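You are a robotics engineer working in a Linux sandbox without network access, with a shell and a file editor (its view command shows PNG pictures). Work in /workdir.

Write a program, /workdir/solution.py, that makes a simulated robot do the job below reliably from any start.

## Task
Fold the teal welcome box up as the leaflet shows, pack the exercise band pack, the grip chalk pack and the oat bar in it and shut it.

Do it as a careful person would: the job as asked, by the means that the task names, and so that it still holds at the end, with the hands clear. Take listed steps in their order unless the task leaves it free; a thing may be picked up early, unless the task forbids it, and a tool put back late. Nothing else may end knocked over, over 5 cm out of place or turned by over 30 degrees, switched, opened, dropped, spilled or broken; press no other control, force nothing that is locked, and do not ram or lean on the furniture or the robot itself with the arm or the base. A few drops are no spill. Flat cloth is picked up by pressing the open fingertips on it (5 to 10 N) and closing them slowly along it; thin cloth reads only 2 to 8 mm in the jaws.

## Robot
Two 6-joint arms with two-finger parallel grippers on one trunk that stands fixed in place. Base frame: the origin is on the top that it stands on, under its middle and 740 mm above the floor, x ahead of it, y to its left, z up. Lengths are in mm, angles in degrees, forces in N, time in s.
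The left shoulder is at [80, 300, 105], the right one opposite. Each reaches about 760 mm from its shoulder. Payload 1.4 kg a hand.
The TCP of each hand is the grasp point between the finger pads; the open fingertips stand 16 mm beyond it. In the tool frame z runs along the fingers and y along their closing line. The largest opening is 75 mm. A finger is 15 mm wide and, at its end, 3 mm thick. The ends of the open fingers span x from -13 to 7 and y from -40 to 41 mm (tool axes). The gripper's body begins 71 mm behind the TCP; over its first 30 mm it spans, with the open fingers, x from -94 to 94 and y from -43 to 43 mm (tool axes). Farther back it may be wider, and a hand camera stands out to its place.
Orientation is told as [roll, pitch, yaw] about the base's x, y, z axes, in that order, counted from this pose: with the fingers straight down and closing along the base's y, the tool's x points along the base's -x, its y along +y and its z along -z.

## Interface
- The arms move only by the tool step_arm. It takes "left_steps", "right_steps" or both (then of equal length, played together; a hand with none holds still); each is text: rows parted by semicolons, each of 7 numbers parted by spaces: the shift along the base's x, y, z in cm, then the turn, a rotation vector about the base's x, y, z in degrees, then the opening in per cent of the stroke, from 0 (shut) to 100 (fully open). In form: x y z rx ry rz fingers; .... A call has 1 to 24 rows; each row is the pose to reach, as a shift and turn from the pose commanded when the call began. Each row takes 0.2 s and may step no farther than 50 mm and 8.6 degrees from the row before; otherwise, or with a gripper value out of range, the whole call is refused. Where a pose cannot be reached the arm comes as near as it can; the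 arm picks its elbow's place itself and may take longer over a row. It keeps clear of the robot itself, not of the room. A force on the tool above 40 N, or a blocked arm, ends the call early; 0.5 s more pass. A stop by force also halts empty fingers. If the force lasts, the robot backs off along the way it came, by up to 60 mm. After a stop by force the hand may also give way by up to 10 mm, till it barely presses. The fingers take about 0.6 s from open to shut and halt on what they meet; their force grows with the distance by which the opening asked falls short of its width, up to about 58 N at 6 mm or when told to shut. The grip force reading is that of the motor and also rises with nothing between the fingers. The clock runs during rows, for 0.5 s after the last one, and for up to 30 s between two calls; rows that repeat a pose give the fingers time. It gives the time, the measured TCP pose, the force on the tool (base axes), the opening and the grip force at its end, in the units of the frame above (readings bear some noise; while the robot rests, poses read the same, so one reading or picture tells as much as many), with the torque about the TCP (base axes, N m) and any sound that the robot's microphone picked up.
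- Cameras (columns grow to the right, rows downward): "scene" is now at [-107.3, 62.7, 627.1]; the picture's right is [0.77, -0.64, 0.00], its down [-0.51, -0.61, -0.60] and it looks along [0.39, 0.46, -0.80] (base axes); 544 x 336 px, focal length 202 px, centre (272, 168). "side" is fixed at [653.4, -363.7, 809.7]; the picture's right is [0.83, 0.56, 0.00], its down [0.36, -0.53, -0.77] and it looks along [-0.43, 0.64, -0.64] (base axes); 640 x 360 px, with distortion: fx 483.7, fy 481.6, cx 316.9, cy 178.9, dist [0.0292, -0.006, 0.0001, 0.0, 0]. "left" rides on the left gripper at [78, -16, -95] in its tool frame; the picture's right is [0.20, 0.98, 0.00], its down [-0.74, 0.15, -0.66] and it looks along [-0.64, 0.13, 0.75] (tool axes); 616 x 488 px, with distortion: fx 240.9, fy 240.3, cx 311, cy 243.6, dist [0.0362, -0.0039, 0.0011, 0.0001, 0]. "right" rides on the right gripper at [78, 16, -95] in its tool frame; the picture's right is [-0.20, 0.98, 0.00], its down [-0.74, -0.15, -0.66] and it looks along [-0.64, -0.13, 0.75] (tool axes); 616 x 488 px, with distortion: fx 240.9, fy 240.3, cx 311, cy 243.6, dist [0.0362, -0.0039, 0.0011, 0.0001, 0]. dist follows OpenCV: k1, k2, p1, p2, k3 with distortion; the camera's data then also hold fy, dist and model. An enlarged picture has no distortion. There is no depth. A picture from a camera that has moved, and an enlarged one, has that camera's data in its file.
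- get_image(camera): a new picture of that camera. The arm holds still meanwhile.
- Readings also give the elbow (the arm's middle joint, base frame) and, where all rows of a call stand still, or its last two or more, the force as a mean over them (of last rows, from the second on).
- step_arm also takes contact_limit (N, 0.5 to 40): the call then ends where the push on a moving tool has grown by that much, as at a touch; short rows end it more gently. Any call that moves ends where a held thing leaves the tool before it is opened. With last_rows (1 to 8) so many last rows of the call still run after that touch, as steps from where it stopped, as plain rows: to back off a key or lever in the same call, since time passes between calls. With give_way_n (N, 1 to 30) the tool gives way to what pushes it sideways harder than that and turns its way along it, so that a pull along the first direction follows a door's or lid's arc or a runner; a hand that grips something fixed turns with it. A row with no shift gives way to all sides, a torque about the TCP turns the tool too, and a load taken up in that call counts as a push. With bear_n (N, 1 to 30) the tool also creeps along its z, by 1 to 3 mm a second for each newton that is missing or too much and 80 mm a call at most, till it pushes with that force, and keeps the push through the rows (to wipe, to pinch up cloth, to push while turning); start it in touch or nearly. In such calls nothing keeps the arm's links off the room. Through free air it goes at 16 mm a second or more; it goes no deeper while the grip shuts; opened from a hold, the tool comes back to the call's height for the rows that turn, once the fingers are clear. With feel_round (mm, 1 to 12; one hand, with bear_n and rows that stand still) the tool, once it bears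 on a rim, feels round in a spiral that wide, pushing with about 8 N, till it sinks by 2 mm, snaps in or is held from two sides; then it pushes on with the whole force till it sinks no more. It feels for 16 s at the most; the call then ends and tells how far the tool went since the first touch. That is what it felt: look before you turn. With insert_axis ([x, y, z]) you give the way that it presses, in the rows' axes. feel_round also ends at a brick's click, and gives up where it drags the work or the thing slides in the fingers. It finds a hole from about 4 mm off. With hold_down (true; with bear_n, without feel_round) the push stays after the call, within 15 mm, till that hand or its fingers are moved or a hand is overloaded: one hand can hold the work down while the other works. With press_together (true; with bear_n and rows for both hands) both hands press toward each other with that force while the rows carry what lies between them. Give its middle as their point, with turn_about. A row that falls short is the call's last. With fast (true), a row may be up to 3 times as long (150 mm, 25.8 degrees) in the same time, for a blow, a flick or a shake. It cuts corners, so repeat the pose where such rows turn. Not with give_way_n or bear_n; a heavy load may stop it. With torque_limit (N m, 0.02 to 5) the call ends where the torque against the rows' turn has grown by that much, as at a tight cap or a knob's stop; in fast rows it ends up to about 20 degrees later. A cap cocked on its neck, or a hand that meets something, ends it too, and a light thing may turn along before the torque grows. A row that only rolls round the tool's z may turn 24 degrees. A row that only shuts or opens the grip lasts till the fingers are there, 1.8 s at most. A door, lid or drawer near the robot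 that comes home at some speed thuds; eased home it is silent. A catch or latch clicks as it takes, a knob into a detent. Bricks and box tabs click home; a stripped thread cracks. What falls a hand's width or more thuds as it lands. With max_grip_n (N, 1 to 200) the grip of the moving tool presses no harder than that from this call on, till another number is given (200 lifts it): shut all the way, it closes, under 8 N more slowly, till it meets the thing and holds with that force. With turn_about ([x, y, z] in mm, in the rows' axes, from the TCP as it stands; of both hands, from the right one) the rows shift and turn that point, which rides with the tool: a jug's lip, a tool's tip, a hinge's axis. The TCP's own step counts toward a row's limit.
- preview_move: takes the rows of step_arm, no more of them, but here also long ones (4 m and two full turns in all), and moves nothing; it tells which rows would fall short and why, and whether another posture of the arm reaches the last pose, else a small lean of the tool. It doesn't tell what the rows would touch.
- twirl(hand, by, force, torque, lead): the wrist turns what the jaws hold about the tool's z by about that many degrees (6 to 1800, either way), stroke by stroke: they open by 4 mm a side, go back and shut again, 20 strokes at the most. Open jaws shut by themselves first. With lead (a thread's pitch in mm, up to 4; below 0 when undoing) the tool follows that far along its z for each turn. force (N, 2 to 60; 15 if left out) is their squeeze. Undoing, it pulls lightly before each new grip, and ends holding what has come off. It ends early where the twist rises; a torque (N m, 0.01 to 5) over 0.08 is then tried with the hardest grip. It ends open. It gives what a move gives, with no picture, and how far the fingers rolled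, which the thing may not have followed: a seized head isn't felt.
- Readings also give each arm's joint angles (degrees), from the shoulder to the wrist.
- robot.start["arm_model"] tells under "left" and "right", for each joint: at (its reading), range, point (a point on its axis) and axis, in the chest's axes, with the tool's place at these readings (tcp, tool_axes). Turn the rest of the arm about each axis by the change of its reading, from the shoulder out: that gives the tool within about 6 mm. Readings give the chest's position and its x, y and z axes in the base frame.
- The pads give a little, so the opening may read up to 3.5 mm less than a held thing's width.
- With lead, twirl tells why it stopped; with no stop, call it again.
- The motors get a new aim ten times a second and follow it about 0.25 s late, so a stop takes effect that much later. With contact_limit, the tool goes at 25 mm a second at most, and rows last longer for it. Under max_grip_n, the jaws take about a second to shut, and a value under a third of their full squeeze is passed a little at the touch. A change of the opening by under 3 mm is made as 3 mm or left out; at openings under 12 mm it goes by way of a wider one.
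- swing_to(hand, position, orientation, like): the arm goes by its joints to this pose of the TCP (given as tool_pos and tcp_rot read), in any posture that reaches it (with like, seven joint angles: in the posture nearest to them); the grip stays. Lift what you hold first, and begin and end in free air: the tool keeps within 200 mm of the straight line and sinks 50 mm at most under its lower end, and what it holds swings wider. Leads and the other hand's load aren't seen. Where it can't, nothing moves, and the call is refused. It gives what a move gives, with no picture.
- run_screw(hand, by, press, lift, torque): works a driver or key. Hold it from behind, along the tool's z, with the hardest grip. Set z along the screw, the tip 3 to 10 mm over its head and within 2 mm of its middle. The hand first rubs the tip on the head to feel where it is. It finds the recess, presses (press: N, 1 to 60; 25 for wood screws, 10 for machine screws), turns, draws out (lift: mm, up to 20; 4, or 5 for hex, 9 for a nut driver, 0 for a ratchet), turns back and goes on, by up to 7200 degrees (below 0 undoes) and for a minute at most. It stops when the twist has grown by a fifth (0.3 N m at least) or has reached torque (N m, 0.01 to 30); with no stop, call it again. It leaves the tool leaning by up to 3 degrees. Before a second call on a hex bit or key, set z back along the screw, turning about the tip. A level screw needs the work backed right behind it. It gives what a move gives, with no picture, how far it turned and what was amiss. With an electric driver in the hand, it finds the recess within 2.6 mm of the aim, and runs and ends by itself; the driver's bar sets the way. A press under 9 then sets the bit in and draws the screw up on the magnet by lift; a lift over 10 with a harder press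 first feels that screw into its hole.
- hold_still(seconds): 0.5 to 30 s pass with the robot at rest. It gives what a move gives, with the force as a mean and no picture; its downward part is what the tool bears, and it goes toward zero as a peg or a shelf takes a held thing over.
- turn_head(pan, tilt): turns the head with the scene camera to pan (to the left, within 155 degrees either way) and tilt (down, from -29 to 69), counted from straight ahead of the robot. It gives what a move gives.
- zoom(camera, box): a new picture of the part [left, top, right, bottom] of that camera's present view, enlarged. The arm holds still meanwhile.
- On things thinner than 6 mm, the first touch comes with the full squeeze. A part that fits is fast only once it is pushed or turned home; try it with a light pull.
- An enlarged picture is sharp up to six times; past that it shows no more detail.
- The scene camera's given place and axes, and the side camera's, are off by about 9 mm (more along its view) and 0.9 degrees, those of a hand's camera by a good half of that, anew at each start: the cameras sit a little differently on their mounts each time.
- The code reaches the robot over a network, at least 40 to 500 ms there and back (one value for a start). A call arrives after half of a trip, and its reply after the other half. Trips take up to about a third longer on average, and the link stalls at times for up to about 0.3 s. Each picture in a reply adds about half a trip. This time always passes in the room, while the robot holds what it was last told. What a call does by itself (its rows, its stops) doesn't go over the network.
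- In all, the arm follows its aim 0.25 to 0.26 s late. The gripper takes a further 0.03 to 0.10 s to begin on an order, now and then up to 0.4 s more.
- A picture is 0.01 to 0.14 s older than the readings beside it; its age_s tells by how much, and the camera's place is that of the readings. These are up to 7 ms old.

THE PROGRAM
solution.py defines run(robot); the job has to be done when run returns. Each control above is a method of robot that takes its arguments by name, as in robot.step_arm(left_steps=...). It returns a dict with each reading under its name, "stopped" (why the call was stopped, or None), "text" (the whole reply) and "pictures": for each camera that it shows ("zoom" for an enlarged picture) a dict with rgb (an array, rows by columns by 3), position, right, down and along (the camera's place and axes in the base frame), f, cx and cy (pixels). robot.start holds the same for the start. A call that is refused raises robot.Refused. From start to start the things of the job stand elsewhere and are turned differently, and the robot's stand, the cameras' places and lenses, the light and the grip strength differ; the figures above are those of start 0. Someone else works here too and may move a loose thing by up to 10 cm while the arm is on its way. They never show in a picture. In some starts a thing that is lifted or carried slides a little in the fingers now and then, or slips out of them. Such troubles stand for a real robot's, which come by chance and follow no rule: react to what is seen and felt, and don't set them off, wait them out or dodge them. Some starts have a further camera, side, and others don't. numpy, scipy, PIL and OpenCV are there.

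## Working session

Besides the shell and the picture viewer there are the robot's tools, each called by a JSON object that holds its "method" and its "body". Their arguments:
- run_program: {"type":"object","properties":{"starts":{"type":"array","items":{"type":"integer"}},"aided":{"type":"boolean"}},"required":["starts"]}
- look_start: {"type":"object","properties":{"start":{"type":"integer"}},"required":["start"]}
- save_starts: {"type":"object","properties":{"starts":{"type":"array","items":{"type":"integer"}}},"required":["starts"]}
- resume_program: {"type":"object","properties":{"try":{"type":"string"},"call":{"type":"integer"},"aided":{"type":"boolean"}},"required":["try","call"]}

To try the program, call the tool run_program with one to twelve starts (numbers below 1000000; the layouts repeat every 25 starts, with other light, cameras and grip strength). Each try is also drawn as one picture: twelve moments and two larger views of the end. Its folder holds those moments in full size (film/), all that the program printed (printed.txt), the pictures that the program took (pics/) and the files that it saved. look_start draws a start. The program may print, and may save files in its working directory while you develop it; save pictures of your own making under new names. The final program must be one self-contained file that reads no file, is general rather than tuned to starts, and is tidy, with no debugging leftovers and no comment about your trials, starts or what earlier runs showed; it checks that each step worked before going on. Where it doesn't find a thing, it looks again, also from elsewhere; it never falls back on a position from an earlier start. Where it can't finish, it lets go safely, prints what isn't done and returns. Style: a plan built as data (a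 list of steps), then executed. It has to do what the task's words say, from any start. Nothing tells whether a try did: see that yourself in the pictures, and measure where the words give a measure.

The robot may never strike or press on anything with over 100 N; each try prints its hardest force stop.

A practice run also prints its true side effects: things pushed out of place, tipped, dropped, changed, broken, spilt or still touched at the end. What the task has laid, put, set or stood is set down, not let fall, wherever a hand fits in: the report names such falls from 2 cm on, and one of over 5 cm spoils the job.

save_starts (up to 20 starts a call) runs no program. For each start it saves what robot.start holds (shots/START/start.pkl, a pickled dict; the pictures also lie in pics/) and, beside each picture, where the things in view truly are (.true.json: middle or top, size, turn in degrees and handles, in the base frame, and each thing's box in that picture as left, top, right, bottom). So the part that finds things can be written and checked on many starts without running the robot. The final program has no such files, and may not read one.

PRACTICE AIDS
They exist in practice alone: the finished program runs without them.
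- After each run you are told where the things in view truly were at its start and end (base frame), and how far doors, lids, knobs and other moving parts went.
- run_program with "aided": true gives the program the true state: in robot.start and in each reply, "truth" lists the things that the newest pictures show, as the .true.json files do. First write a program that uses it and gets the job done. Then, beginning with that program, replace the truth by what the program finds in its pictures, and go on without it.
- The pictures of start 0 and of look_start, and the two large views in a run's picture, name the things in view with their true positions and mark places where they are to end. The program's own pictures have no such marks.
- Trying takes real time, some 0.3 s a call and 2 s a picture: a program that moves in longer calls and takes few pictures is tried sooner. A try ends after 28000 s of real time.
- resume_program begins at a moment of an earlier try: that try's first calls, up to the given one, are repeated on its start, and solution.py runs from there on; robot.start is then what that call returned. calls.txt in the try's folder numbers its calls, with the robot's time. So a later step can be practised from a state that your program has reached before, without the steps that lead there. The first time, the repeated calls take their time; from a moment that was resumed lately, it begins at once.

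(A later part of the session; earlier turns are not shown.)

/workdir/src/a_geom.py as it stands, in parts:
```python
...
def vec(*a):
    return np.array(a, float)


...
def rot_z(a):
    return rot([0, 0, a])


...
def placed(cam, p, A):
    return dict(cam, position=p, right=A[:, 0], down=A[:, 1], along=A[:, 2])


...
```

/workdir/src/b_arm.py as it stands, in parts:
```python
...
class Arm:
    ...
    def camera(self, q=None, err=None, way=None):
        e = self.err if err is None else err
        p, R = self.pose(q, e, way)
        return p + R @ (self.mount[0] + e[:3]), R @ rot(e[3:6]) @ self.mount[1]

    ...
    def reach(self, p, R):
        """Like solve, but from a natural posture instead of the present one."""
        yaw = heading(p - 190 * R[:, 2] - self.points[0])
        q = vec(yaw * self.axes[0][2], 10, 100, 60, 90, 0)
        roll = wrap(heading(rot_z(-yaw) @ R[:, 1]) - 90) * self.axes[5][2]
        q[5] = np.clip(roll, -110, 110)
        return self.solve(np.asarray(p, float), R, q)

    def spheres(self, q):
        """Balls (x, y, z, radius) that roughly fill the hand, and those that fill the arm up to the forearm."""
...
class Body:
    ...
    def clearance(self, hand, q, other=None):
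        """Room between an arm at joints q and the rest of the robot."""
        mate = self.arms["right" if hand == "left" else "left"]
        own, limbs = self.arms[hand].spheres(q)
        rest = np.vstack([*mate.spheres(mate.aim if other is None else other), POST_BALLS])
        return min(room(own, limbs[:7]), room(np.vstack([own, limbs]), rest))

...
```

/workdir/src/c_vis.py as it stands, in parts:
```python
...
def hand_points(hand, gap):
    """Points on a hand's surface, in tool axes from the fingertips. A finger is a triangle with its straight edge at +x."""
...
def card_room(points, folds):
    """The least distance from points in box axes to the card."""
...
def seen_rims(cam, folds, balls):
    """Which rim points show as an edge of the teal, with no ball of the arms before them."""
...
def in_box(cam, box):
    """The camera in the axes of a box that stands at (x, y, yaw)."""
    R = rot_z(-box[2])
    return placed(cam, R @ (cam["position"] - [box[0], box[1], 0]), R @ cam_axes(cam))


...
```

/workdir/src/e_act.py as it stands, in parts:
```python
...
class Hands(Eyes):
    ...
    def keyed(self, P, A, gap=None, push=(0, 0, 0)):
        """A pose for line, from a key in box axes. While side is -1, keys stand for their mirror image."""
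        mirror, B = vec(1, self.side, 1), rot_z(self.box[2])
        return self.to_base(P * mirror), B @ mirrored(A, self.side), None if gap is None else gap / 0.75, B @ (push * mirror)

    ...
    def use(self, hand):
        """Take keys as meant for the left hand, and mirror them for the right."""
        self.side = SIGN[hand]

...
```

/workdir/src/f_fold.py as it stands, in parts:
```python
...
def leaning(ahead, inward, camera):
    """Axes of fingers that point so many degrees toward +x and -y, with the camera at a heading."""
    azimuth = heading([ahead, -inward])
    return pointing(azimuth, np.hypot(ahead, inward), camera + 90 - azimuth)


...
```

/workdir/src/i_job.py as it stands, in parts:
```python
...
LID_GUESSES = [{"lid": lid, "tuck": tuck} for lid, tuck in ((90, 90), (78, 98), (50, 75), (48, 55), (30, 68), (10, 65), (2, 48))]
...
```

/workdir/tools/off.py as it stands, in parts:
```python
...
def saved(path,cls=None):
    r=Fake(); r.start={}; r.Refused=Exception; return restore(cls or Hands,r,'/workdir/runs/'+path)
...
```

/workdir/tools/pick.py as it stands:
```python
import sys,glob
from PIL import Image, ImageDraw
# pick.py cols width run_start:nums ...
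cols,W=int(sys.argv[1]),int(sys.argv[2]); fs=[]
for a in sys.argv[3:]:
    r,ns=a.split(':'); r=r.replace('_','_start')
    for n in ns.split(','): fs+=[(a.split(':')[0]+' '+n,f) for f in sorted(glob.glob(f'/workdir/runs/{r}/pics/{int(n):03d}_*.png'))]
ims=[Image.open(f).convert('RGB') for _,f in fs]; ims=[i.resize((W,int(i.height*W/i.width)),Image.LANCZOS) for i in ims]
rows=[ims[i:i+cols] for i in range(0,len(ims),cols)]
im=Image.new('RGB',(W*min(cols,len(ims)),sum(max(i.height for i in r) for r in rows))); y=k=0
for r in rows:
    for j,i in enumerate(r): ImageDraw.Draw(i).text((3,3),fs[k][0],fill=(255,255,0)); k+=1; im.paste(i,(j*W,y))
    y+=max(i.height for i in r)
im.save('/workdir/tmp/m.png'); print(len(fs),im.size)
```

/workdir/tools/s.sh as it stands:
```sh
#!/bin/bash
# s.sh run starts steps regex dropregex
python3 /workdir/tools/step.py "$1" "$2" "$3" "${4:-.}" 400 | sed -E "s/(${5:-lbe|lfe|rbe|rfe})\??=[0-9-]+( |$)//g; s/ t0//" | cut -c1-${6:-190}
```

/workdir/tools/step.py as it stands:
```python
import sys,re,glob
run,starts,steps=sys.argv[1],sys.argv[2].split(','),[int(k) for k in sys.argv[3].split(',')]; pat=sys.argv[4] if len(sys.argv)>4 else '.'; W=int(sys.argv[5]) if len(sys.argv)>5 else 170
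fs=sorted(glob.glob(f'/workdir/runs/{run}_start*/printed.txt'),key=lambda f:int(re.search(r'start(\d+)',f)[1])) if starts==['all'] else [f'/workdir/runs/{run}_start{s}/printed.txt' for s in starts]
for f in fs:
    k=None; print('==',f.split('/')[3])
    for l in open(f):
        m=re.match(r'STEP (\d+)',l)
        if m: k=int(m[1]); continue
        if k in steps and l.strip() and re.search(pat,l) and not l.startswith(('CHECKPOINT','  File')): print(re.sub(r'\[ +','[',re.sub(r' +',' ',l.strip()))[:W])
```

View /workdir/runs/067_start13/pics/626_left.png

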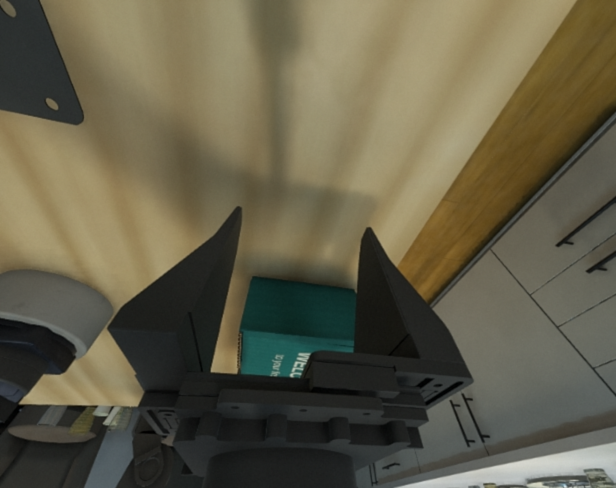

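View /workdir/runs/067_start13/pics/627_zoom.png

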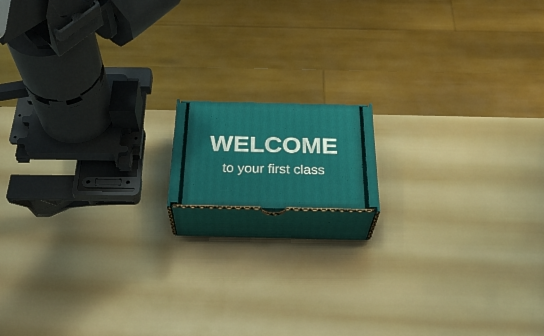

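```bash
cd /workdir && cat > tmp/a1.py <<'E'
from off import *
b=saved('067_start13/fail.pkl',Job); b.use('left'); a=b.arms['left']
print(b.box,b.folds)
for P,A in [((-15,130,140),leaning(0,58,90)),((-15,140,130),leaning(0,52,90)),((-15,150,130),leaning(0,58,90)),((-35,140,130),leaning(12,52,90)),((-15,160,120),leaning(0,58,90))]:
    p,R=b.keyed(vec(*P),A)[:2]; q,m=a.reach(p,R); a.q=q
    cam=placed(dict(a.lens,rgb=np.zeros((488,616,3))),*a.camera(q))
    balls=np.vstack([part for arm in b.arms.values() for part in arm.spheres(arm.q)])
    v=in_box(cam,b.box); Rz=rot_z(-b.box[2]); bb=np.column_stack([(balls[:,:3]-[*b.box[:2],0])@Rz.T,balls[:,3]])
    print(P,q,'miss %.1f clr %.0f'%(m,b.clearance('left',q)),v['position'],[(len(seen_rims(v,{**b.folds,**g},bb)),len(seen_rims(v,{**b.folds,**g},bb[:0])),int(card_room((hand_points('left',75)@R.T+p-[*b.box[:2],0])@rot_z(b.box[2]),{**b.folds,**g}))) for g in LID_GUESSES])
E
./py tmp/a1.py; tools/s.sh 067 14,15,16,24,20 9 'packed|Trouble' 'lbe|lfe|rbe|rfe|bw|fw|liw|riw|low|row|lwt|rwt' 200 | head -60
```

```text
[246.8  -5.4   0.6] {'front': np.float64(89.83068723177136), 'back': np.float64(91.55437639465687), 'lid': 45, 'tuck': 60, 'left back ear': np.float64(94.0314261547469), 'left front ear': np.float64(94.4597568124205), 'right back ear': np.float64(96.25323231054325), 'right front ear': np.float64(94.60053342509343), 'left wall': np.float64(89.33478338561764), 'left top': np.float64(84.23173136648887), 'left inner': np.float64(95.0), 'right wall': np.float64(89.3702883711379), 'right top': np.float64(83.30165648875176), 'right inner': np.float64(95.0), 'left wing': np.float64(104.58800261802858), 'right wing': np.float64(97.98132652119473)}
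(-15, 130, 140) [ 13.6 -29.  130.5  53.2  31.9 -60.8] miss 0.0 clr 86 [-30.1 276.4 128.7] [(0, 132, 85), (0, 154, 78), (0, 121, 57), (0, 132, 57), (0, 164, 51), (0, 184, 49), (0, 190, 52)]
(-15, 140, 130) [ 15.1 -27.9 129.   56.   37.8 -61.9] miss 0.0 clr 86 [-30.1 286.8 134.1] [(0, 136, 83), (0, 177, 81), (0, 171, 63), (0, 147, 64), (0, 159, 59), (0, 186, 59), (0, 193, 62)]
(-15, 150, 130) [  7.  -27.1 131.   60.3  30.  -72.2] miss 0.0 clr 83 [-30.1 296.4 118.7] [(0, 135, 89), (0, 155, 88), (0, 104, 74), (0, 127, 74), (0, 167, 69), (0, 182, 69), (0, 187, 72)]
(-35, 140, 130) [ 23.  -47.3 139.5  45.2  47.1 -48.1] miss 0.1 clr 52 [-63.4 284.9 129.7] [(0, 146, 78), (0, 205, 75), (0, 198, 66), (0, 198, 62), (0, 175, 61), (0, 210, 67), (0, 211, 70)]
(-15, 160, 120) [  3.6 -25.7 132.3  63.   29.5 -78.4] miss 0.0 clr 82 [-30.1 306.4 108.7] [(0, 124, 90), (0, 151, 90), (0, 134, 83), (0, 139, 84), (0, 165, 79), (0, 184, 79), (0, 184, 81)]
== 067_start14
packed exercise band pack [1.9 -0.9 0. ] (array([256.8, -0.7, 86.8]), np.float64(5.675124835273298)) exerc [250. 11. 12.] y-89 grip [149. 586. 17.] y78 t0 oat b [232. 568. 16.] y74 t0
Trouble as I pack the exercise band pack: the exercise band pack does not lie flat in the box
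packed exercise band pack [3.2 -1.8 0. ] (array([258.1, -1.6, 86.2]), np.float64(6.0469296281912905)) exerc [250. 11. 12.] y-89 grip [149. 586. 17.] y78 t0 oat b [232. 568. 16.] y74 t0
packed exercise band pack [4.1 0.3 0. ] (array([259. , 0.5, 85.1]), np.float64(5.466662586869506)) exerc [251. 11. 12.] y-90 grip [149. 586. 17.] y78 t0 oat b [232. 568. 16.] y74 t0
Trouble as I pack the exercise band pack: the exercise band pack does not lie flat in the box
packed exercise band pack [2. 0.9 0. ] (array([258.8, 0.5, 266. ]), np.float64(4.716944539633387)) exerc [251. 11. 12.] y-90 grip [149. 586. 17.] y78 t0 oat b [232. 568. 16.] y74 t0
packed exercise band pack [4.1 -2.7 0. ] (array([261. , -3.1, 85.8]), np.float64(5.002157147051807)) exerc [254. 7. 12.] y-89 grip [149. 586. 17.] y78 t0 oat b [232. 568. 16.] y74 t0
Trouble as I pack the exercise band pack: the exercise band pack does not lie flat in the box
packed exercise band pack [2.3 -1.9 0. ] (array([260.2, -2.9, 266.8]), np.float64(5.171817539723852)) exerc [254. 7. 12.] y-89 grip [149. 586. 17.] y78 t0 oat b [232. 568. 16.] y74 t0
packed exercise band pack [4.9 -3.5 0. ] (array([262.8, -4.6, 265.6]), np.float64(5.068424470978446)) exerc [255. 5. 12.] y-89 grip [149. 586. 17.] y78 t0 oat b [232. 568. 16.] y74 t0
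Trouble as I pack the exercise band pack: the exercise band pack does not lie flat in the box
packed exercise band pack [2.3 -2.7 0. ] (array([262.4, -4.5, 86.2]), np.float64(5.072636989229898)) exerc [255. 5. 12.] y-89 grip [149. 586. 17.] y78 t0 oat b [232. 568. 16.] y74 t0
packed exercise band pack [2.7 -1.4 0. ] (array([262.7, -3.1, 86.3]), np.float64(4.440590923786305)) exerc [256. 4. 12.] y-89 grip [149. 586. 17.] y78 t0 oat b [232. 568. 16.] y74 t0
Trouble as I pack the exercise band pack: the exercise band pack does not lie flat in the box
== 067_start15
packed exercise band pack [2.7 -1.2 0. ] (array([246. , -0.9, 85.4]), np.float64(6.911415863771846)) exerc [247. 9. 12.] y-90 grip [115. 560. 16.] y98 t0 oat b [199. 572. 16.] y95 t0
Trouble as I pack the exercise band pack: the exercise band pack does not lie flat in the box
packed exercise band pack [3. -0.6 0. ] (array([246.3, -0.2, 86.1]), np.float64(6.176811953163617)) exerc [247. 9. 12.] y-90 grip [115. 560. 16.] y98 t0 oat b [199. 572. 16.] y95 t0
packed exercise band pack [2.1 -2.5 0. ] (array([245.4, -2.1, 86.2]), np.float64(5.9801603587877175)) exerc [247. 7. 12.] y-90 grip [115. 560. 16.] y98 t0 oat b [199. 572. 16.] y95 t0
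Trouble as I pack the exercise band pack: the exercise band pack does not lie flat in the box
packed exercise band pack [1.1 -2.1 0. ] (array([245.8, -2.7, 85.3]), np.float64(5.856433920245222)) exerc [247. 7. 12.] y-90 grip [115. 560. 16.] y98 t0 oat b [199. 572. 16.] y95 t0
packed exercise band pack [3.3 -4.1 0. ] (array([248. , -4.6, 265.9]), np.float64(5.915322118754509)) exerc [248. 4. 12.] y-90 grip [115. 560. 16.] y98 t0 oat b [199. 572. 16.] y95 t0
Trouble as I pack the exercise band pack: the exercise band pack does not lie flat in the box
packed exercise band pack [2.8 -1.8 0. ] (array([248. , -2.7, 85.7]), np.float64(5.087216281686636)) exerc [248. 4. 12.] y-90 grip [115. 560. 16.] y98 t0 oat b [199. 572. 16.] y95 t0
packed exercise band pack [4.8 -2.8 0. ] (array([250.1, -3.7, 87.3]), np.float64(4.3081450244606305)) exerc [250. 2. 12.] y-89 grip [115. 560. 16.] y98 t0 oat b [199. 572. 16.] y95 t0
Trouble as I pack the exercise band pack: the exercise band pack does not lie flat in the box
packed exercise band pack [4. -2.7 0. ] (array([250.6, -4.1, 87.1]), np.float64(5.009984635965816)) exerc [250. 2. 12.] y-89 grip [115. 560. 16.] y98 t0 oat b [199. 572. 16.] y95 t0
packed exercise band pack [3.6 -5. 0. ] (array([250.2, -6.4, 87.2]), np.float64(4.917801901168544)) exerc [251. 1. 12.] y-89 grip [115. 560. 16.] y98 t0 oat b [199. 572. 16.] y95 t0
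Trouble as I pack the exercise band pack: the exercise band pack does not lie flat in the box
== 067_start16
packed exercise band pack [1. -3.3 0. ] (array([242.8, 2.6, 86. ]), np.float64(4.458993772545003)) exerc [248. 12. 12.] y-90 grip [145. 538. 17.] y103 t0 oat b [228. 557. 16.] y100 t0
Trouble as I pack the exercise band pack: the exercise band pack does not lie flat in the box
packed exercise band pack [0.5 -5.2 0. ] (array([242.4, 0.8, 87.7]), np.float64(5.564425827832397)) exerc [248. 12. 12.] y-90 grip [145. 538. 17.] y103 t0 oat b [228. 557. 16.] y100 t0
packed exercise band pack [5.7 -3.8 0. ] (array([247.5, 2.2, 266.1]), np.float64(5.848019356603088)) exerc [252. 13. 12.] y-89 grip [145. 538. 17.] y103 t0 oat b [228. 557. 16.] y100 t0
Trouble as I pack the exercise band pack: the exercise band pack does not lie flat in the box
packed exercise band pack [0.3 -2.8 0. ] (array([245.4, 2. , 91.6]), np.float64(5.358384434145236)) exerc [252. 13. 12.] y-89 grip [145. 538. 17.] y103 t0 oat b [228. 557. 16.] y100 t0
packed exercise band pack [2.6 -2.3 0. ] (array([247.7, 2.4, 91. ]), np.float64(4.426396743926327)) exerc [254. 11. 12.] y-89 grip [145. 538. 17.] y103 t0 oat b [228. 557. 16.] y100 t0
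Trouble as I pack the exercise band pack: the exercise band pack does not lie flat in the box
packed exercise band pack [5.6 -2.5 0. ] (array([250.2, 1.6, 265.1]), np.float64(5.123689487401495)) exerc [254. 11. 12.] y-89 grip [145. 538. 17.] y103 t0 oat b [228. 557. 16.] y100 t0
packed exercise band pack [1.7 1.6 0. ] (array([246.1, 5.6, 268.9]), np.float64(4.693906202573323)) exerc [253. 15. 12.] y-89 grip [145. 538. 17.] y103 t0 oat b [228. 557. 16.] y100 t0
Trouble as I pack the exercise band pack: the exercise band pack does not lie flat in the box
packed exercise band pack [0.7 -0.5 0. ] (array([247.6, 2.8, 92.2]), np.float64(5.424281003244952)) exerc [253. 15. 12.] y-89 grip [145. 538. 17.] y103 t0 oat b [228. 557. 16.] y100 t0
packed exercise band pack [1.3 -2.1 0. ] (array([248.2, 1.1, 272.6]), np.float64(4.489642444305258)) exerc [255. 10. 12.] y-88 grip [145. 538. 17.] y103 t0 oat b [228. 557. 16.] y100 t0
Trouble as I pack the exercise band pack: the exercise band pack does not lie flat in the box
== 067_start24
packed exercise band pack [1.9 -7.6 0. ] (array([246.8, -4.4, 267.8]), np.float64(4.640637682921143)) exerc [250. 4. 12.] y-90 grip [96. 527. 17.] y103 t0 oat b [178. 546. 16.] y100 t0
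Trouble as I pack the exercise band pack: the exercise band pack does not lie flat in the box
packed exercise band pack [1.8 -8.1 0. ] (array([246.7, -4.9, 267.6]), np.float64(4.748767463211176)) exerc [250. 4. 12.] y-90 grip [96. 527. 17.] y103 t0 oat b [178. 546. 16.] y100 t0
packed exercise band pack [2.2 -5.2 0. ] (array([247.1, -2.1, 267.3]), np.float64(5.379095238570812)) exerc [250. 8. 12.] y-90 grip [96. 527. 17.] y103 t0 oat b [178. 546. 16.] y100 t0
Trouble as I pack the exercise band pack: the exercise band pack does not lie flat in the box
packed exercise band pack [1.2 -1.6 0. ] (array([246.4, 0.8, 88.1]), np.float64(4.331363057674557)) exerc [250. 8. 12.] y-90 grip [96. 527. 17.] y103 t0 oat b [178. 546. 16.] y100 t0
packed exercise band pack [2.9 -3.6 0. ] (array([248.1, -1.2, 267.6]), np.float64(4.385233855490201)) exerc [250. 6. 12.] y-90 grip [96. 527. 17.] y103 t0 oat b [178. 546. 16.] y100 t0
Trouble as I pack the exercise band pack: the exercise band pack does not lie flat in the box
packed exercise band pack [1.9 -5.7 0. ] (array([247.5, -3.6, 267.9]), np.float64(4.9841497335871425)) exerc [250. 6. 12.] y-90 grip [96. 527. 17.] y103 t0 oat b [178. 546. 16.] y100 t0
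packed exercise band pack [2.4 -4.6 0. ] (array([248. , -2.6, 87.4]), np.float64(4.50831273050697)) exerc [250. 7. 12.] y-90 grip [96. 527. 17.] y103 t0 oat b [178. 546. 16.] y100 t0
Trouble as I pack the exercise band pack: the exercise band pack does not lie flat in the box
packed exercise band pack [2.3 -5.5 0. ] (array([248.1, -3.7, 86.8]), np.float64(5.211346574561826)) exerc [250. 7. 12.] y-90 grip [96. 527. 17.] y103 t0 oat b [178. 546. 16.] y100 t0
packed exercise band pack [2.8 -4.1 0. ] (array([248.6, -2.3, 87.1]), np.float64(5.444248631177685)) exerc [251. 8. 12.] y-90 grip [96. 527. 17.] y103 t0 oat b [178. 546. 16.] y100 t0
Trouble as I pack the exercise band pack: the exercise band pack does not lie flat in the box
```

```bash
cd /workdir && for s in 14 15 16 24; do ls runs/067_start$s/pics/*_left.png | tail -2 | head -1; done; grep -h "packed" runs/067_start{13,18,19,20,21,22,23,25}/printed.txt | cut -c1-210
```

```text
runs/067_start14/pics/532_left.png
runs/067_start15/pics/523_left.png
runs/067_start16/pics/556_left.png
runs/067_start24/pics/536_left.png
  packed exercise band pack [3.4 1.8 0. ] (array([245.8,   1.1,  85.9]), np.float64(3.184158413192143)) exerc [252.   4.  12.] y-90 t0 grip  [142. 568.  17.] y95 t0 oat b [226. 575.  16.] y92 t0
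  packed grip chalk pack [1.7 0.2 0. ] (array([244.1,  -0.6, 268.4]), np.float64(1.1471032111374024)) exerc [252.   4.  12.] y-90 t0 grip  [253.  -5.  29.] y-90 t0 oat b [226. 575.  16.] y92 t0
  packed oat bar [1.  8.5 0. ] (array([243.5,   7.7,  89.4]), np.float64(1.0277613622258888)) exerc [252.   4.  12.] y-90 t0 grip  [253.  -5.  29.] y-90 t0 oat b [252.   2.  45.] y-91 t0
  packed exercise band pack [3.3 1.2 0. ] (array([251.3,   3. ,  86.5]), np.float64(2.6644846247364167)) exerc [251.   7.  12.] y-89 t0 grip  [133. 569.  16.] y84 t0 oat b [218. 560.  16.] y81 t0
  packed grip chalk pack [0.5 7.  0. ] (array([248.5,   8.9,  90.6]), np.float64(1.0272082072257982)) exerc [251.   7.  12.] y-89 t0 grip  [250.   8.  29.] y-89 t0 oat b [218. 560.  16.] y81 t0
  packed oat bar [2.6 9.2 0. ] (array([250.6,  11.1,  90.3]), np.float64(0.673345042360496)) exerc [251.   7.  12.] y-89 t0 grip  [250.   8.  29.] y-89 t0 oat b [252.  10.  45.] y-90 t0
  packed exercise band pack [2.7 2.8 0. ] (array([253.7,   6.5,  86.5]), np.float64(3.513868684892479)) exerc [249.  13.  12.] y-90 t0 grip  [ 99. 573.  17.] y81 t0 oat b [183. 560.  16.] y78 t0
  packed grip chalk pack [0.  8.6 0. ] (array([251.1,  12.2,  88.4]), np.float64(0.8828842859316163)) exerc [249.  13.  12.] y-90 t0 grip  [248.  12.  29.] y-90 t0 oat b [183. 560.  16.] y78 t0
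  packed oat bar [-1.1 10.   0. ] (array([249.9,  13.6,  89.5]), np.float64(0.7347261726560324)) exerc [249.  13.  12.] y-90 t0 grip  [248.  12.  29.] y-90 t0 oat b [246.  15.  45.] y-90 t0
  packed exercise band pack [ 2.7 -1.9  0. ] (array([254.8,  -7.1,  87.7]), np.float64(4.089167889385963)) exerc [255.   1.  12.] y-90 t0 grip  [124. 588.  17.] y78 t0 oat b [207. 569.  16.] y74 t0
  packed exercise band pack [ 1.3 -0.5  0. ] (array([253.5,  -5.8,  91.6]), np.float64(3.780248854843875)) exerc [255.   1.  12.] y-90 t0 grip  [124. 588.  17.] y78 t0 oat b [207. 569.  16.] y74 t0
  packed grip chalk pack [3.3 7.2 0. ] (array([255.5,   2. ,  88.3]), np.float64(0.8236159182105353)) exerc [255.   1.  12.] y-90 t0 grip  [256.  -1.  29.] y-90 t0 oat b [206. 569.  16.] y74 t0
  packed oat bar [5.1 4.9 0. ] (array([257.3,  -0.4,  89.3]), np.float64(0.5464650015921462)) exerc [255.   1.  12.] y-90 t0 grip  [256.  -1.  29.] y-90 t0 oat b [258.  -3.  45.] y-91 t0
  packed exercise band pack [ 1.4 -3.7  0. ] (array([242.9,  -0.1,  85. ]), np.float64(3.630893636709178)) exerc [250.   5.  12.] y-91 t0 grip  [126. 525.  16.] y99 t0 oat b [210. 538.  16.] y96 t0
  packed grip chalk pack [0.5 6.1 0. ] (array([241.9,   9.7,  91.4]), np.float64(1.5598177741889274)) exerc [250.   5.  12.] y-91 t0 grip  [249.   9.  29.] y-89 t0 oat b [210. 538.  16.] y96 t0
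  packed oat bar [0.6 2.  0. ] (array([242. ,   5.6,  91.3]), np.float64(0.6803205592858521)) exerc [251.   5.  12.] y-90 t0 grip  [249.   9.  28.] y-89 t0 oat b [250.   6.  45.] y-90 t0
  packed exercise band pack [ 3.5 -4.7  0. ] (array([257.1,  -4. , 266.6]), np.float64(2.5320423117072193)) exerc [250.   1.  12.] y-90 t0 grip  [103. 591.  17.] y71 t0 oat b [183. 563.  16.] y67 t0
  packed grip chalk pack [3.4 0.4 0. ] (array([257.1,   1.2,  88.7]), np.float64(0.7073738877019673)) exerc [250.   1.  12.] y-90 t0 grip  [251.   2.  29.] y-90 t0 oat b [183. 563.  16.] y67 t0
  packed oat bar [ 2.7 -3.6  0. ] (array([256.3,  -2.9,  90.6]), np.float64(0.6394364233543502)) exerc [250.   1.  12.] y-90 t0 grip  [251.   2.  29.] y-90 t0 oat b [251.  -2.  45.] y-90 t0
  packed exercise band pack [1.2 0.1 0. ] (array([242.5,  -0.1,  86.8]), np.float64(3.0332050503909778)) exerc [250.   6.  12.] y-91 t0 grip  [136. 569.  17.] y95 t0 oat b [221. 575.  16.] y91 t0
  packed grip chalk pack [0.5 1.7 0. ] (array([241.8,   1.6,  87.5]), np.float64(0.8763760971201816)) exerc [250.   6.  12.] y-91 t0 grip  [250.   2.  29.] y-91 t0 oat b [221. 575.  16.] y91 t0
  packed oat bar [ 0.7 -1.2  0. ] (array([242. ,  -1.3, 268.1]), np.float64(1.001387947830028)) exerc [250.   6.  12.] y-91 t0 grip  [250.   2.  29.] y-91 t0 oat b [250.  -1.  45.] y-91 t0
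  packed exercise band pack [-1.7  6.4  0. ] (array([246.2,   2.8, 266.2]), np.float64(3.7373305104705894)) exerc [249.  12.  12.] y-90 t0 grip  [143. 568.  16.] y87 t0 oat b [228. 563.  16.] y84 t0
  packed grip chalk pack [3.  2.7 0. ] (array([251. ,  -0.9,  84.6]), np.float64(3.240271238114907)) exerc [249.  12.  12.] y-90 t0 grip  [253.   4.  29.] y-90 t0 oat b [228. 563.  16.] y84 t0
  packed oat bar [0.6 4.1 0. ] (array([248.6,   0.6, 267.2]), np.float64(2.509118717834064)) exerc [249.  12.  12.] y-90 t0 grip  [254.   4.  29.] y-90 t0 oat b [251.   4.  45.] y-90 t0
```

```bash
cd /workdir && python3 tools/pick.py 2 616 067_14:532 067_15:523 067_16:556 067_24:536
```

```text
4 (1232, 976)
```

View /workdir/tmp/m.png

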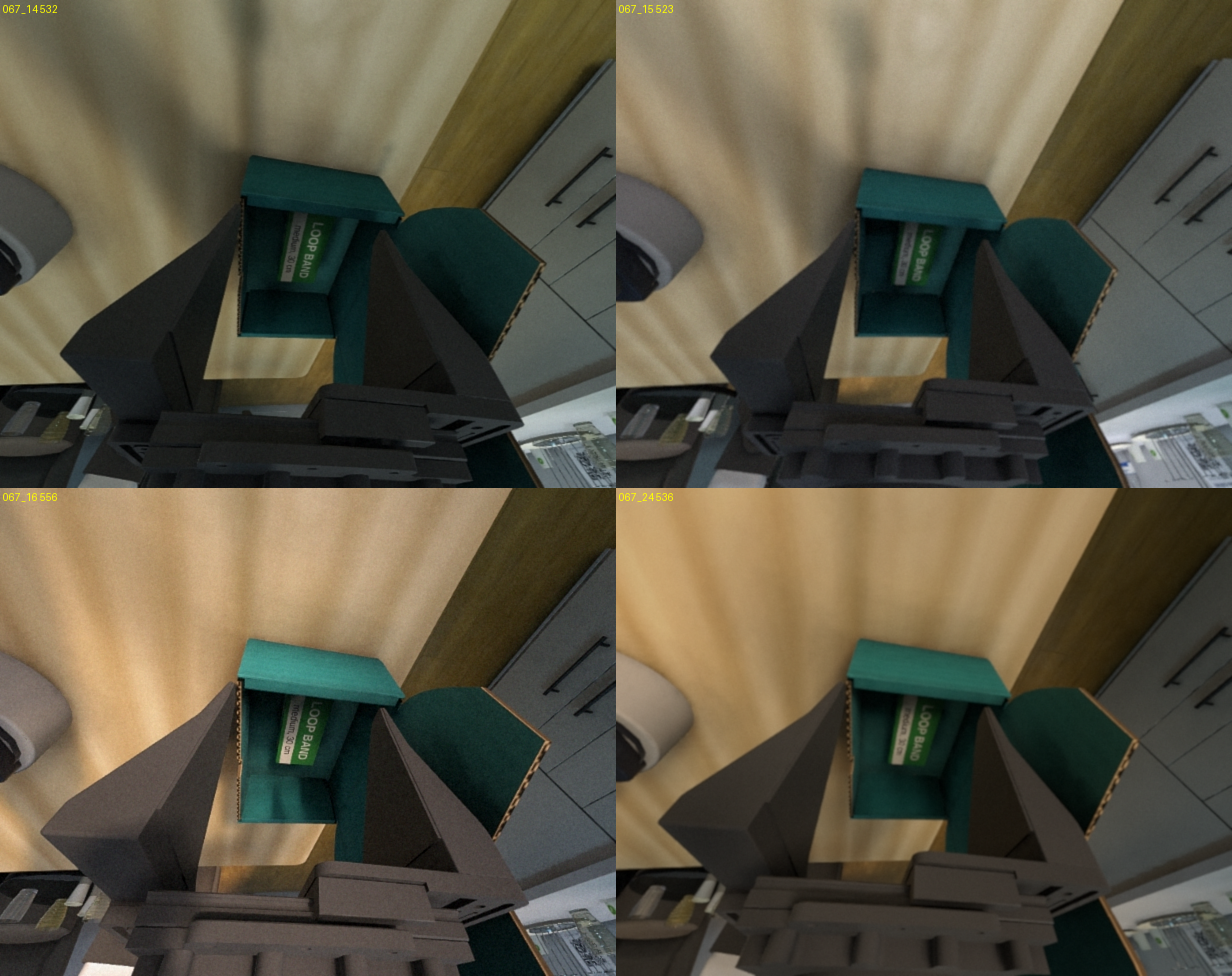

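```bash
cd /workdir && tools/s.sh 067 22,21 15 '.' 'lbe|lfe|rbe|rfe|bw|liw|riw|low|row|lwt|rwt|llw|rlw' 170 | grep -v '^ *\(~\|\^\|File\|return\|ts =\|ok,\|T, C\|cv2\)' | head -70; ls runs/067_start22/pics | tail -24 | grep png | tr '\n' ' '
```

```text
== 067_start22
pinned #539 r[-24. 85.4 58. ] F[-0.5 2.9 21.1] g0.0 box 250,-2,2 y-1 fw=90 tf=46
seen #540 [255.9 -2.4 -1. ] 201/248 | box 250,-2,2 y-1 fw=90 tf=46
touch #546 l[52.1 -16.5 203.1] F[3.1 -1.8 2.7] g60.2 box 250,-1,2 y-1 fw=90 l=2 tf=47
sweep 63 f2.5 s1.00 lag-10.3/0.0 #548 l[24.7 -13.8 176.5] F[-0. 1.2 4.1] g59.8 box 250,-1,2 y-1 fw=90 l=11 tf=69
sweep 89 f1.0 s1.00 lag-2.2/0.0 #550 l[19.6 -13.9 158.5] F[-0.5 1.4 4.5] g57.1 box 250,-1,2 y-1 fw=90 l=13 tf=89
sweep 112 f0.4 s1.00 lag3.3/0.0 #552 l[18.5 -15.4 144.4] F[-1.7 0.8 4.1] g51.0 box 250,-1,2 y-1 fw=90 l=14 tf=109
sweep 112 f1.3 s1.00 lag2.3/0.0 #554 l[19.4 -15.4 143.9] F[-2.1 1.8 4.8] g51.0 box 250,-1,2 y-1 fw=90 l=14 tf=110
sweep 112 f1.8 s1.00 lag-1.5/0.0 #556 l[22.1 -16.5 141.1] F[-0.7 1.5 5.4] g51.0 box 250,-1,2 y-1 fw=90 l=10 tf=116
STOP call 557 stopped in row 4 (left hand): the held thing left the tool; the commanded pose is now the
STOP call 558 stopped in row 1 (left hand): the held thing left the tool; the commanded pose is now the
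sweep 17 f2.0 s1.00 lag-8.9/0.9 #559 l[8.1 -17.2 132. ] F[0.8 0.6 1.1] g41.8 box 250,-1,2 y-1 fw=90 l=18 tf=116
sweep 33 f2.0 s1.00 lag-3.1/2.5 #561 l[-6.5 -16.1 119.6] F[-0.3 -1.8 7. ] g41.8 box 250,-1,2 y-1 fw=90 l=31 tf=116
sweep 50 f1.6 s1.10 lag3.6/-2.6 #563 l[-12.1 -12.3 102. ] F[-1.9 -1.4 4.2] g42.2 box 257,3,2 y0 fw=90 l=46 tf=116
sweep 66 f2.1 s0.99 lag0.5/-8.2 #565 l[-15.4 -10.5 76.2] F[-0.4 0.7 3.6] g41.5 box 268,5,2 y1 fw=90 l=68 tf=109
sweep 72 f2.1 s0.65 lag5.2/-10.9 #567 l[-12.9 -11.6 73.6] F[-0.6 1.2 7.3] g41.1 box 272,5,2 y1 fw=90 l=69 tf=111
sweep 72 f2.9 s0.50 lag5.4/-11.4 #569 l[-12.4 -12. 73.8] F[-1.2 2.2 11. ] g43.2 box 272,5,2 y1 fw=90 l=67 tf=111
sweep 72 f3.7 s0.50 lag5.4/-11.4 #571 l[-12.4 -12. 73.8] F[0. 0. 7.2] g43.5 box 272,5,2 y1 fw=90 l=68 tf=111
sweep 72 f4.5 s0.50 lag5.4/-11.4 #573 l[-12.4 -12. 73.8] F[0.6 2. 7.3] g43.5 box 272,4,2 y1 fw=90 l=68 tf=111
Trouble as I shut the lid: the tuck does not go down behind the front wall
TB shut:1732 < shut_lid:1965 < attempt:1765
box 272,4,2 y1 fw=90 l=68 tf=111 exerc [273. 4. 12.] y-88 t0 grip [274. 5. 29.] y-89 t0 oat b [274. 1. 45.] y-88 t0
retry#574 the tuck does not go down behind the front wall | CRASH error("OpenCV(4.12.0) /io/opencv/modules/imgproc/src/imgwarp.cpp:1703: error: (-215:Assertion failed) !_
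box 274,5,2 y2 fw=90 l=65 tf=104 exerc [274. 5. 12.] y-88 t0 grip [276. 5. 29.] y-88 t0 oat b [276. 1. 45.] y-88 t0
== 067_start21
pinned #540 r[-21.5 86.8 56.9] F[-0.5 -0.2 20.8] g0.0 box 250,-1,2 y0 fw=90 tf=45
seen #541 [242.9 -1.8 0.5] 184/249 | box 250,-1,2 y0 fw=90 tf=45
touch #546 l[59.3 -18. 203.9] F[3.2 -2.4 2.9] g60.1 box 250,-1,2 y0 fw=90 tf=45
sweep 59 f2.5 s1.00 lag-12.2/0.0 #548 l[24.5 -13.4 180.1] F[0. 0. 2.6] g60.1 box 250,-1,2 y0 fw=90 l=11 tf=64
sweep 88 f1.0 s1.00 lag0.3/0.0 #550 l[21.9 -12.5 163.4] F[-1.2 1.1 4.8] g57.0 box 250,-1,2 y0 fw=90 l=12 tf=83
sweep 112 f1.1 s1.00 lag2.9/0.0 #552 l[21.2 -13.8 145.3] F[-1.8 1.7 5. ] g51.0 box 250,-1,2 y0 fw=90 l=12 tf=108
sweep 112 f1.7 s1.00 lag1.8/0.0 #554 l[21.6 -14.2 144.2] F[-2.1 1.3 4.4] g51.0 box 250,-1,2 y0 fw=90 l=12 tf=109
sweep 15 f2.0 s1.00 lag-15.6/-3.9 #556 l[6.1 -13.5 126.2] F[-1.4 -0.1 4.8] g42.8 box 250,-1,2 y0 fw=90 l=22 tf=116
sweep 31 f0.2 s0.88 lag-3.8/1.0 #558 l[-3.3 -12.5 121.1] F[-1.3 -1.4 6.3] g43.0 box 251,-1,2 y0 fw=90 l=29 tf=116
sweep 46 f0.0 s0.92 lag-0.1/-0.0 #560 l[-13.7 -12. 104.9] F[-2.2 -0.8 6.4] g43.4 box 251,-1,2 y0 fw=90 l=44 tf=116
sweep 61 f0.0 s0.91 lag4.0/-0.7 #562 l[-20.2 -11.9 88. ] F[-3.8 0.5 4.6] g43.5 box 251,-1,2 y0 fw=90 l=59 tf=116
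sweep 72 f0.5 s0.89 lag-2.0/-2.1 #564 l[-22.6 -12.3 67.6] F[-4.7 1.2 5. ] g43.4 box 251,-1,2 y0 fw=90 l=75 tf=116
sweep 76 f1.5 s1.00 lag7.7/0.0 #566 l[-29.9 -22.7 83.1] F[-0.2 2.6 0.3] g62.4 box 251,-1,2 y0 fw=89 l=65 tf=103
sweep 93 f2.7 s1.00 lag0.7/0.0 #568 l[-37.5 -21.3 59.6] F[1.1 -0.6 4.3] g62.4 box 251,-1,2 y0 fw=89 l=90 tf=90
CRASH error("OpenCV(4.12.0) /io/opencv/modules/imgproc/src/imgwarp.cpp:1703: error: (-215:Assertion failed) !_map1.empty() in function 'remap'\n") | FAILED 15 shut the li
box 251,-1,2 y0 fw=89 l=91 tf=89 exerc [253. -1. 12.] y-91 t0 grip [252. 3. 28.] y-90 t0 oat b [252. 1. 45.] y-90 t0
612_zoom.png 615_zoom.png 617_zoom.png 619_zoom.png 621_zoom.png 623_zoom.png 625_zoom.png 627_zoom.png 629_zoom.png 630_zoom.png 640_left.png 641_zoom.png 
```

```bash
cd /workdir && tools/s.sh 067 13,18,19,20,21,23,25 15 'sweep (7|9)|STOP' 'lbe|lfe|rbe|rfe|bw|liw|riw|low|row|lwt|rwt|llw|rlw' 150; grep -c STOP runs/067_start*/printed.txt | tr '\n' ' '
```

```text
== 067_start13
sweep 72 f2.0 s1.09 lag-0.2/-1.9 #564 l[-22.6 -12.9 69.4] F[-6.8 1.9 6.4] g43.8 box 254,-10,2 y0 fw=90 l=74 tf=116
sweep 76 f3.0 s1.00 lag5.4/0.0 #566 l[-31.1 -18.7 81.1] F[0.2 2. 0.5] g62.3 box 254,-10,2 y0 fw=89 l=68 tf=102
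sweep 93 f3.8 s1.00 lag-1.3/0.0 #568 l[-38. -17.8 57.6] F[1. 0.2 4.6] g62.3 box 254,-10,2 y0 fw=89 l=91 tf=88
== 067_start18
sweep 72 f1.7 s1.14 lag-0.9/-1.3 #575 l[-23.3 -15.4 68.8] F[-6.8 2.2 5.9] g43.8 box 253,0,2 y-1 fw=90 l=74 tf=116
sweep 76 f2.7 s1.00 lag7.0/0.0 #577 l[-32.7 -21.2 83.1] F[-1. 2.6 1.5] g62.0 box 253,0,2 y-1 fw=89 l=66 tf=102
sweep 93 f3.9 s1.00 lag-1.7/0.0 #579 l[-40.1 -19.2 57.1] F[0.3 0.1 8.1] g61.6 box 253,0,2 y-1 fw=89 l=92 tf=88
== 067_start19
sweep 72 f2.1 s1.13 lag0.6/-1.2 #547 l[-23.2 -17.7 70.3] F[-5.8 1. 5.4] g43.7 box 251,1,2 y0 fw=90 l=73 tf=116
sweep 76 f3.1 s1.00 lag5.4/0.0 #549 l[-32.2 -19.5 81.4] F[0.4 2.1 2.3] g61.8 box 251,1,2 y0 fw=89 l=68 tf=103
sweep 93 f4.1 s1.00 lag-1.1/0.0 #551 l[-38.1 -20.1 57.8] F[0.7 0.7 9.5] g61.4 box 251,1,2 y0 fw=89 l=92 tf=88
== 067_start20
STOP call 563 stopped in row 5 (left hand): the held thing left the tool; the commanded pose is now the
STOP call 564 stopped in row 5 (left hand): the held thing left the tool; the commanded pose is now the
STOP call 568 stopped in row 5 (left hand): the held thing left the tool; the commanded pose is now the
STOP call 570 stopped in row 5 (left hand): the held thing left the tool; the commanded pose is now the
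sweep 72 f2.1 s1.11 lag7.9/-11.5 #573 l[-12. -14.4 76.2] F[-0.9 1.2 3.8] g43.0 box 270,-6,1 y1 fw=90 l=66 tf=114
sweep 72 f3.2 s0.69 lag6.1/-10.7 #575 l[-13. -14.3 74.5] F[0.5 0.2 4.6] g43.0 box 270,-6,2 y1 fw=90 l=67 tf=113
sweep 72 f4.1 s0.50 lag5.3/-9.9 #577 l[-13.9 -14.3 73.8] F[2.6 -0.1 3.4] g43.0 box 270,-6,2 y1 fw=90 l=67 tf=113
sweep 72 f4.9 s0.50 lag5.3/-10.0 #579 l[-13.9 -14.3 73.8] F[1.3 -0.5 4.9] g43.0 box 270,-6,2 y1 fw=90 l=68 tf=113
sweep 76 f6.7 s1.00 lag-10.7/0.0 #581 l[-43.4 -10.6 67.6] F[-0.9 2. 2.7] g62.0 box 233,-4,2 y1 fw=89 l=81 tf=97
sweep 93 f4.6 s1.00 lag0.2/0.0 #583 l[-44.8 -12.6 58.7] F[-1.8 2.3 11.7] g61.5 box 233,-4,2 y1 fw=89 l=92 tf=88
== 067_start21
sweep 72 f0.5 s0.89 lag-2.0/-2.1 #564 l[-22.6 -12.3 67.6] F[-4.7 1.2 5. ] g43.4 box 251,-1,2 y0 fw=90 l=75 tf=116
sweep 76 f1.5 s1.00 lag7.7/0.0 #566 l[-29.9 -22.7 83.1] F[-0.2 2.6 0.3] g62.4 box 251,-1,2 y0 fw=89 l=65 tf=103
sweep 93 f2.7 s1.00 lag0.7/0.0 #568 l[-37.5 -21.3 59.6] F[1.1 -0.6 4.3] g62.4 box 251,-1,2 y0 fw=89 l=90 tf=90
== 067_start23
sweep 72 f1.7 s1.15 lag-3.1/-0.4 #552 l[-24.4 -14.4 66.7] F[-6.5 0.2 5. ] g41.3 box 251,-7,2 y0 fw=90 l=77 tf=116
sweep 76 f2.7 s1.00 lag4.1/0.0 #554 l[-32.2 -17. 80. ] F[-0.7 3.1 1.6] g62.7 box 251,-7,2 y0 fw=89 l=68 tf=102
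sweep 93 f3.4 s1.00 lag-1.9/0.0 #556 l[-38.6 -17. 56.9] F[0.2 0.3 6.9] g62.4 box 251,-7,2 y0 fw=89 l=91 tf=88
== 067_start25
sweep 72 f2.8 s1.15 lag-0.5/-1.5 #568 l[-23. -18.4 69.2] F[-6.2 0.3 6.4] g43.7 box 254,-9,2 y0 fw=90 l=74 tf=116
sweep 76 f3.8 s1.00 lag4.0/0.0 #570 l[-33.1 -18.6 80.2] F[0.1 2.6 1.1] g62.0 box 254,-9,2 y0 fw=89 l=68 tf=103
sweep 93 f4.5 s1.00 lag-1.4/0.0 #572 l[-38.6 -19.1 57.4] F[0.7 0.9 5.7] g61.6 box 254,-9,2 y0 fw=89 l=91 tf=88
runs/067_start13/printed.txt:2 runs/067_start14/printed.txt:2 runs/067_start15/printed.txt:2 runs/067_start16/printed.txt:2 runs/067_start18/printed.txt:2 runs/067_start19/printed.txt:1 runs/067_start20/printed.txt:4 runs/067_start21/printed.txt:1 runs/067_start22/printed.txt:4 runs/067_start23/printed.txt:1 runs/067_start24/printed.txt:1 runs/067_start25/printed.txt:1 
```

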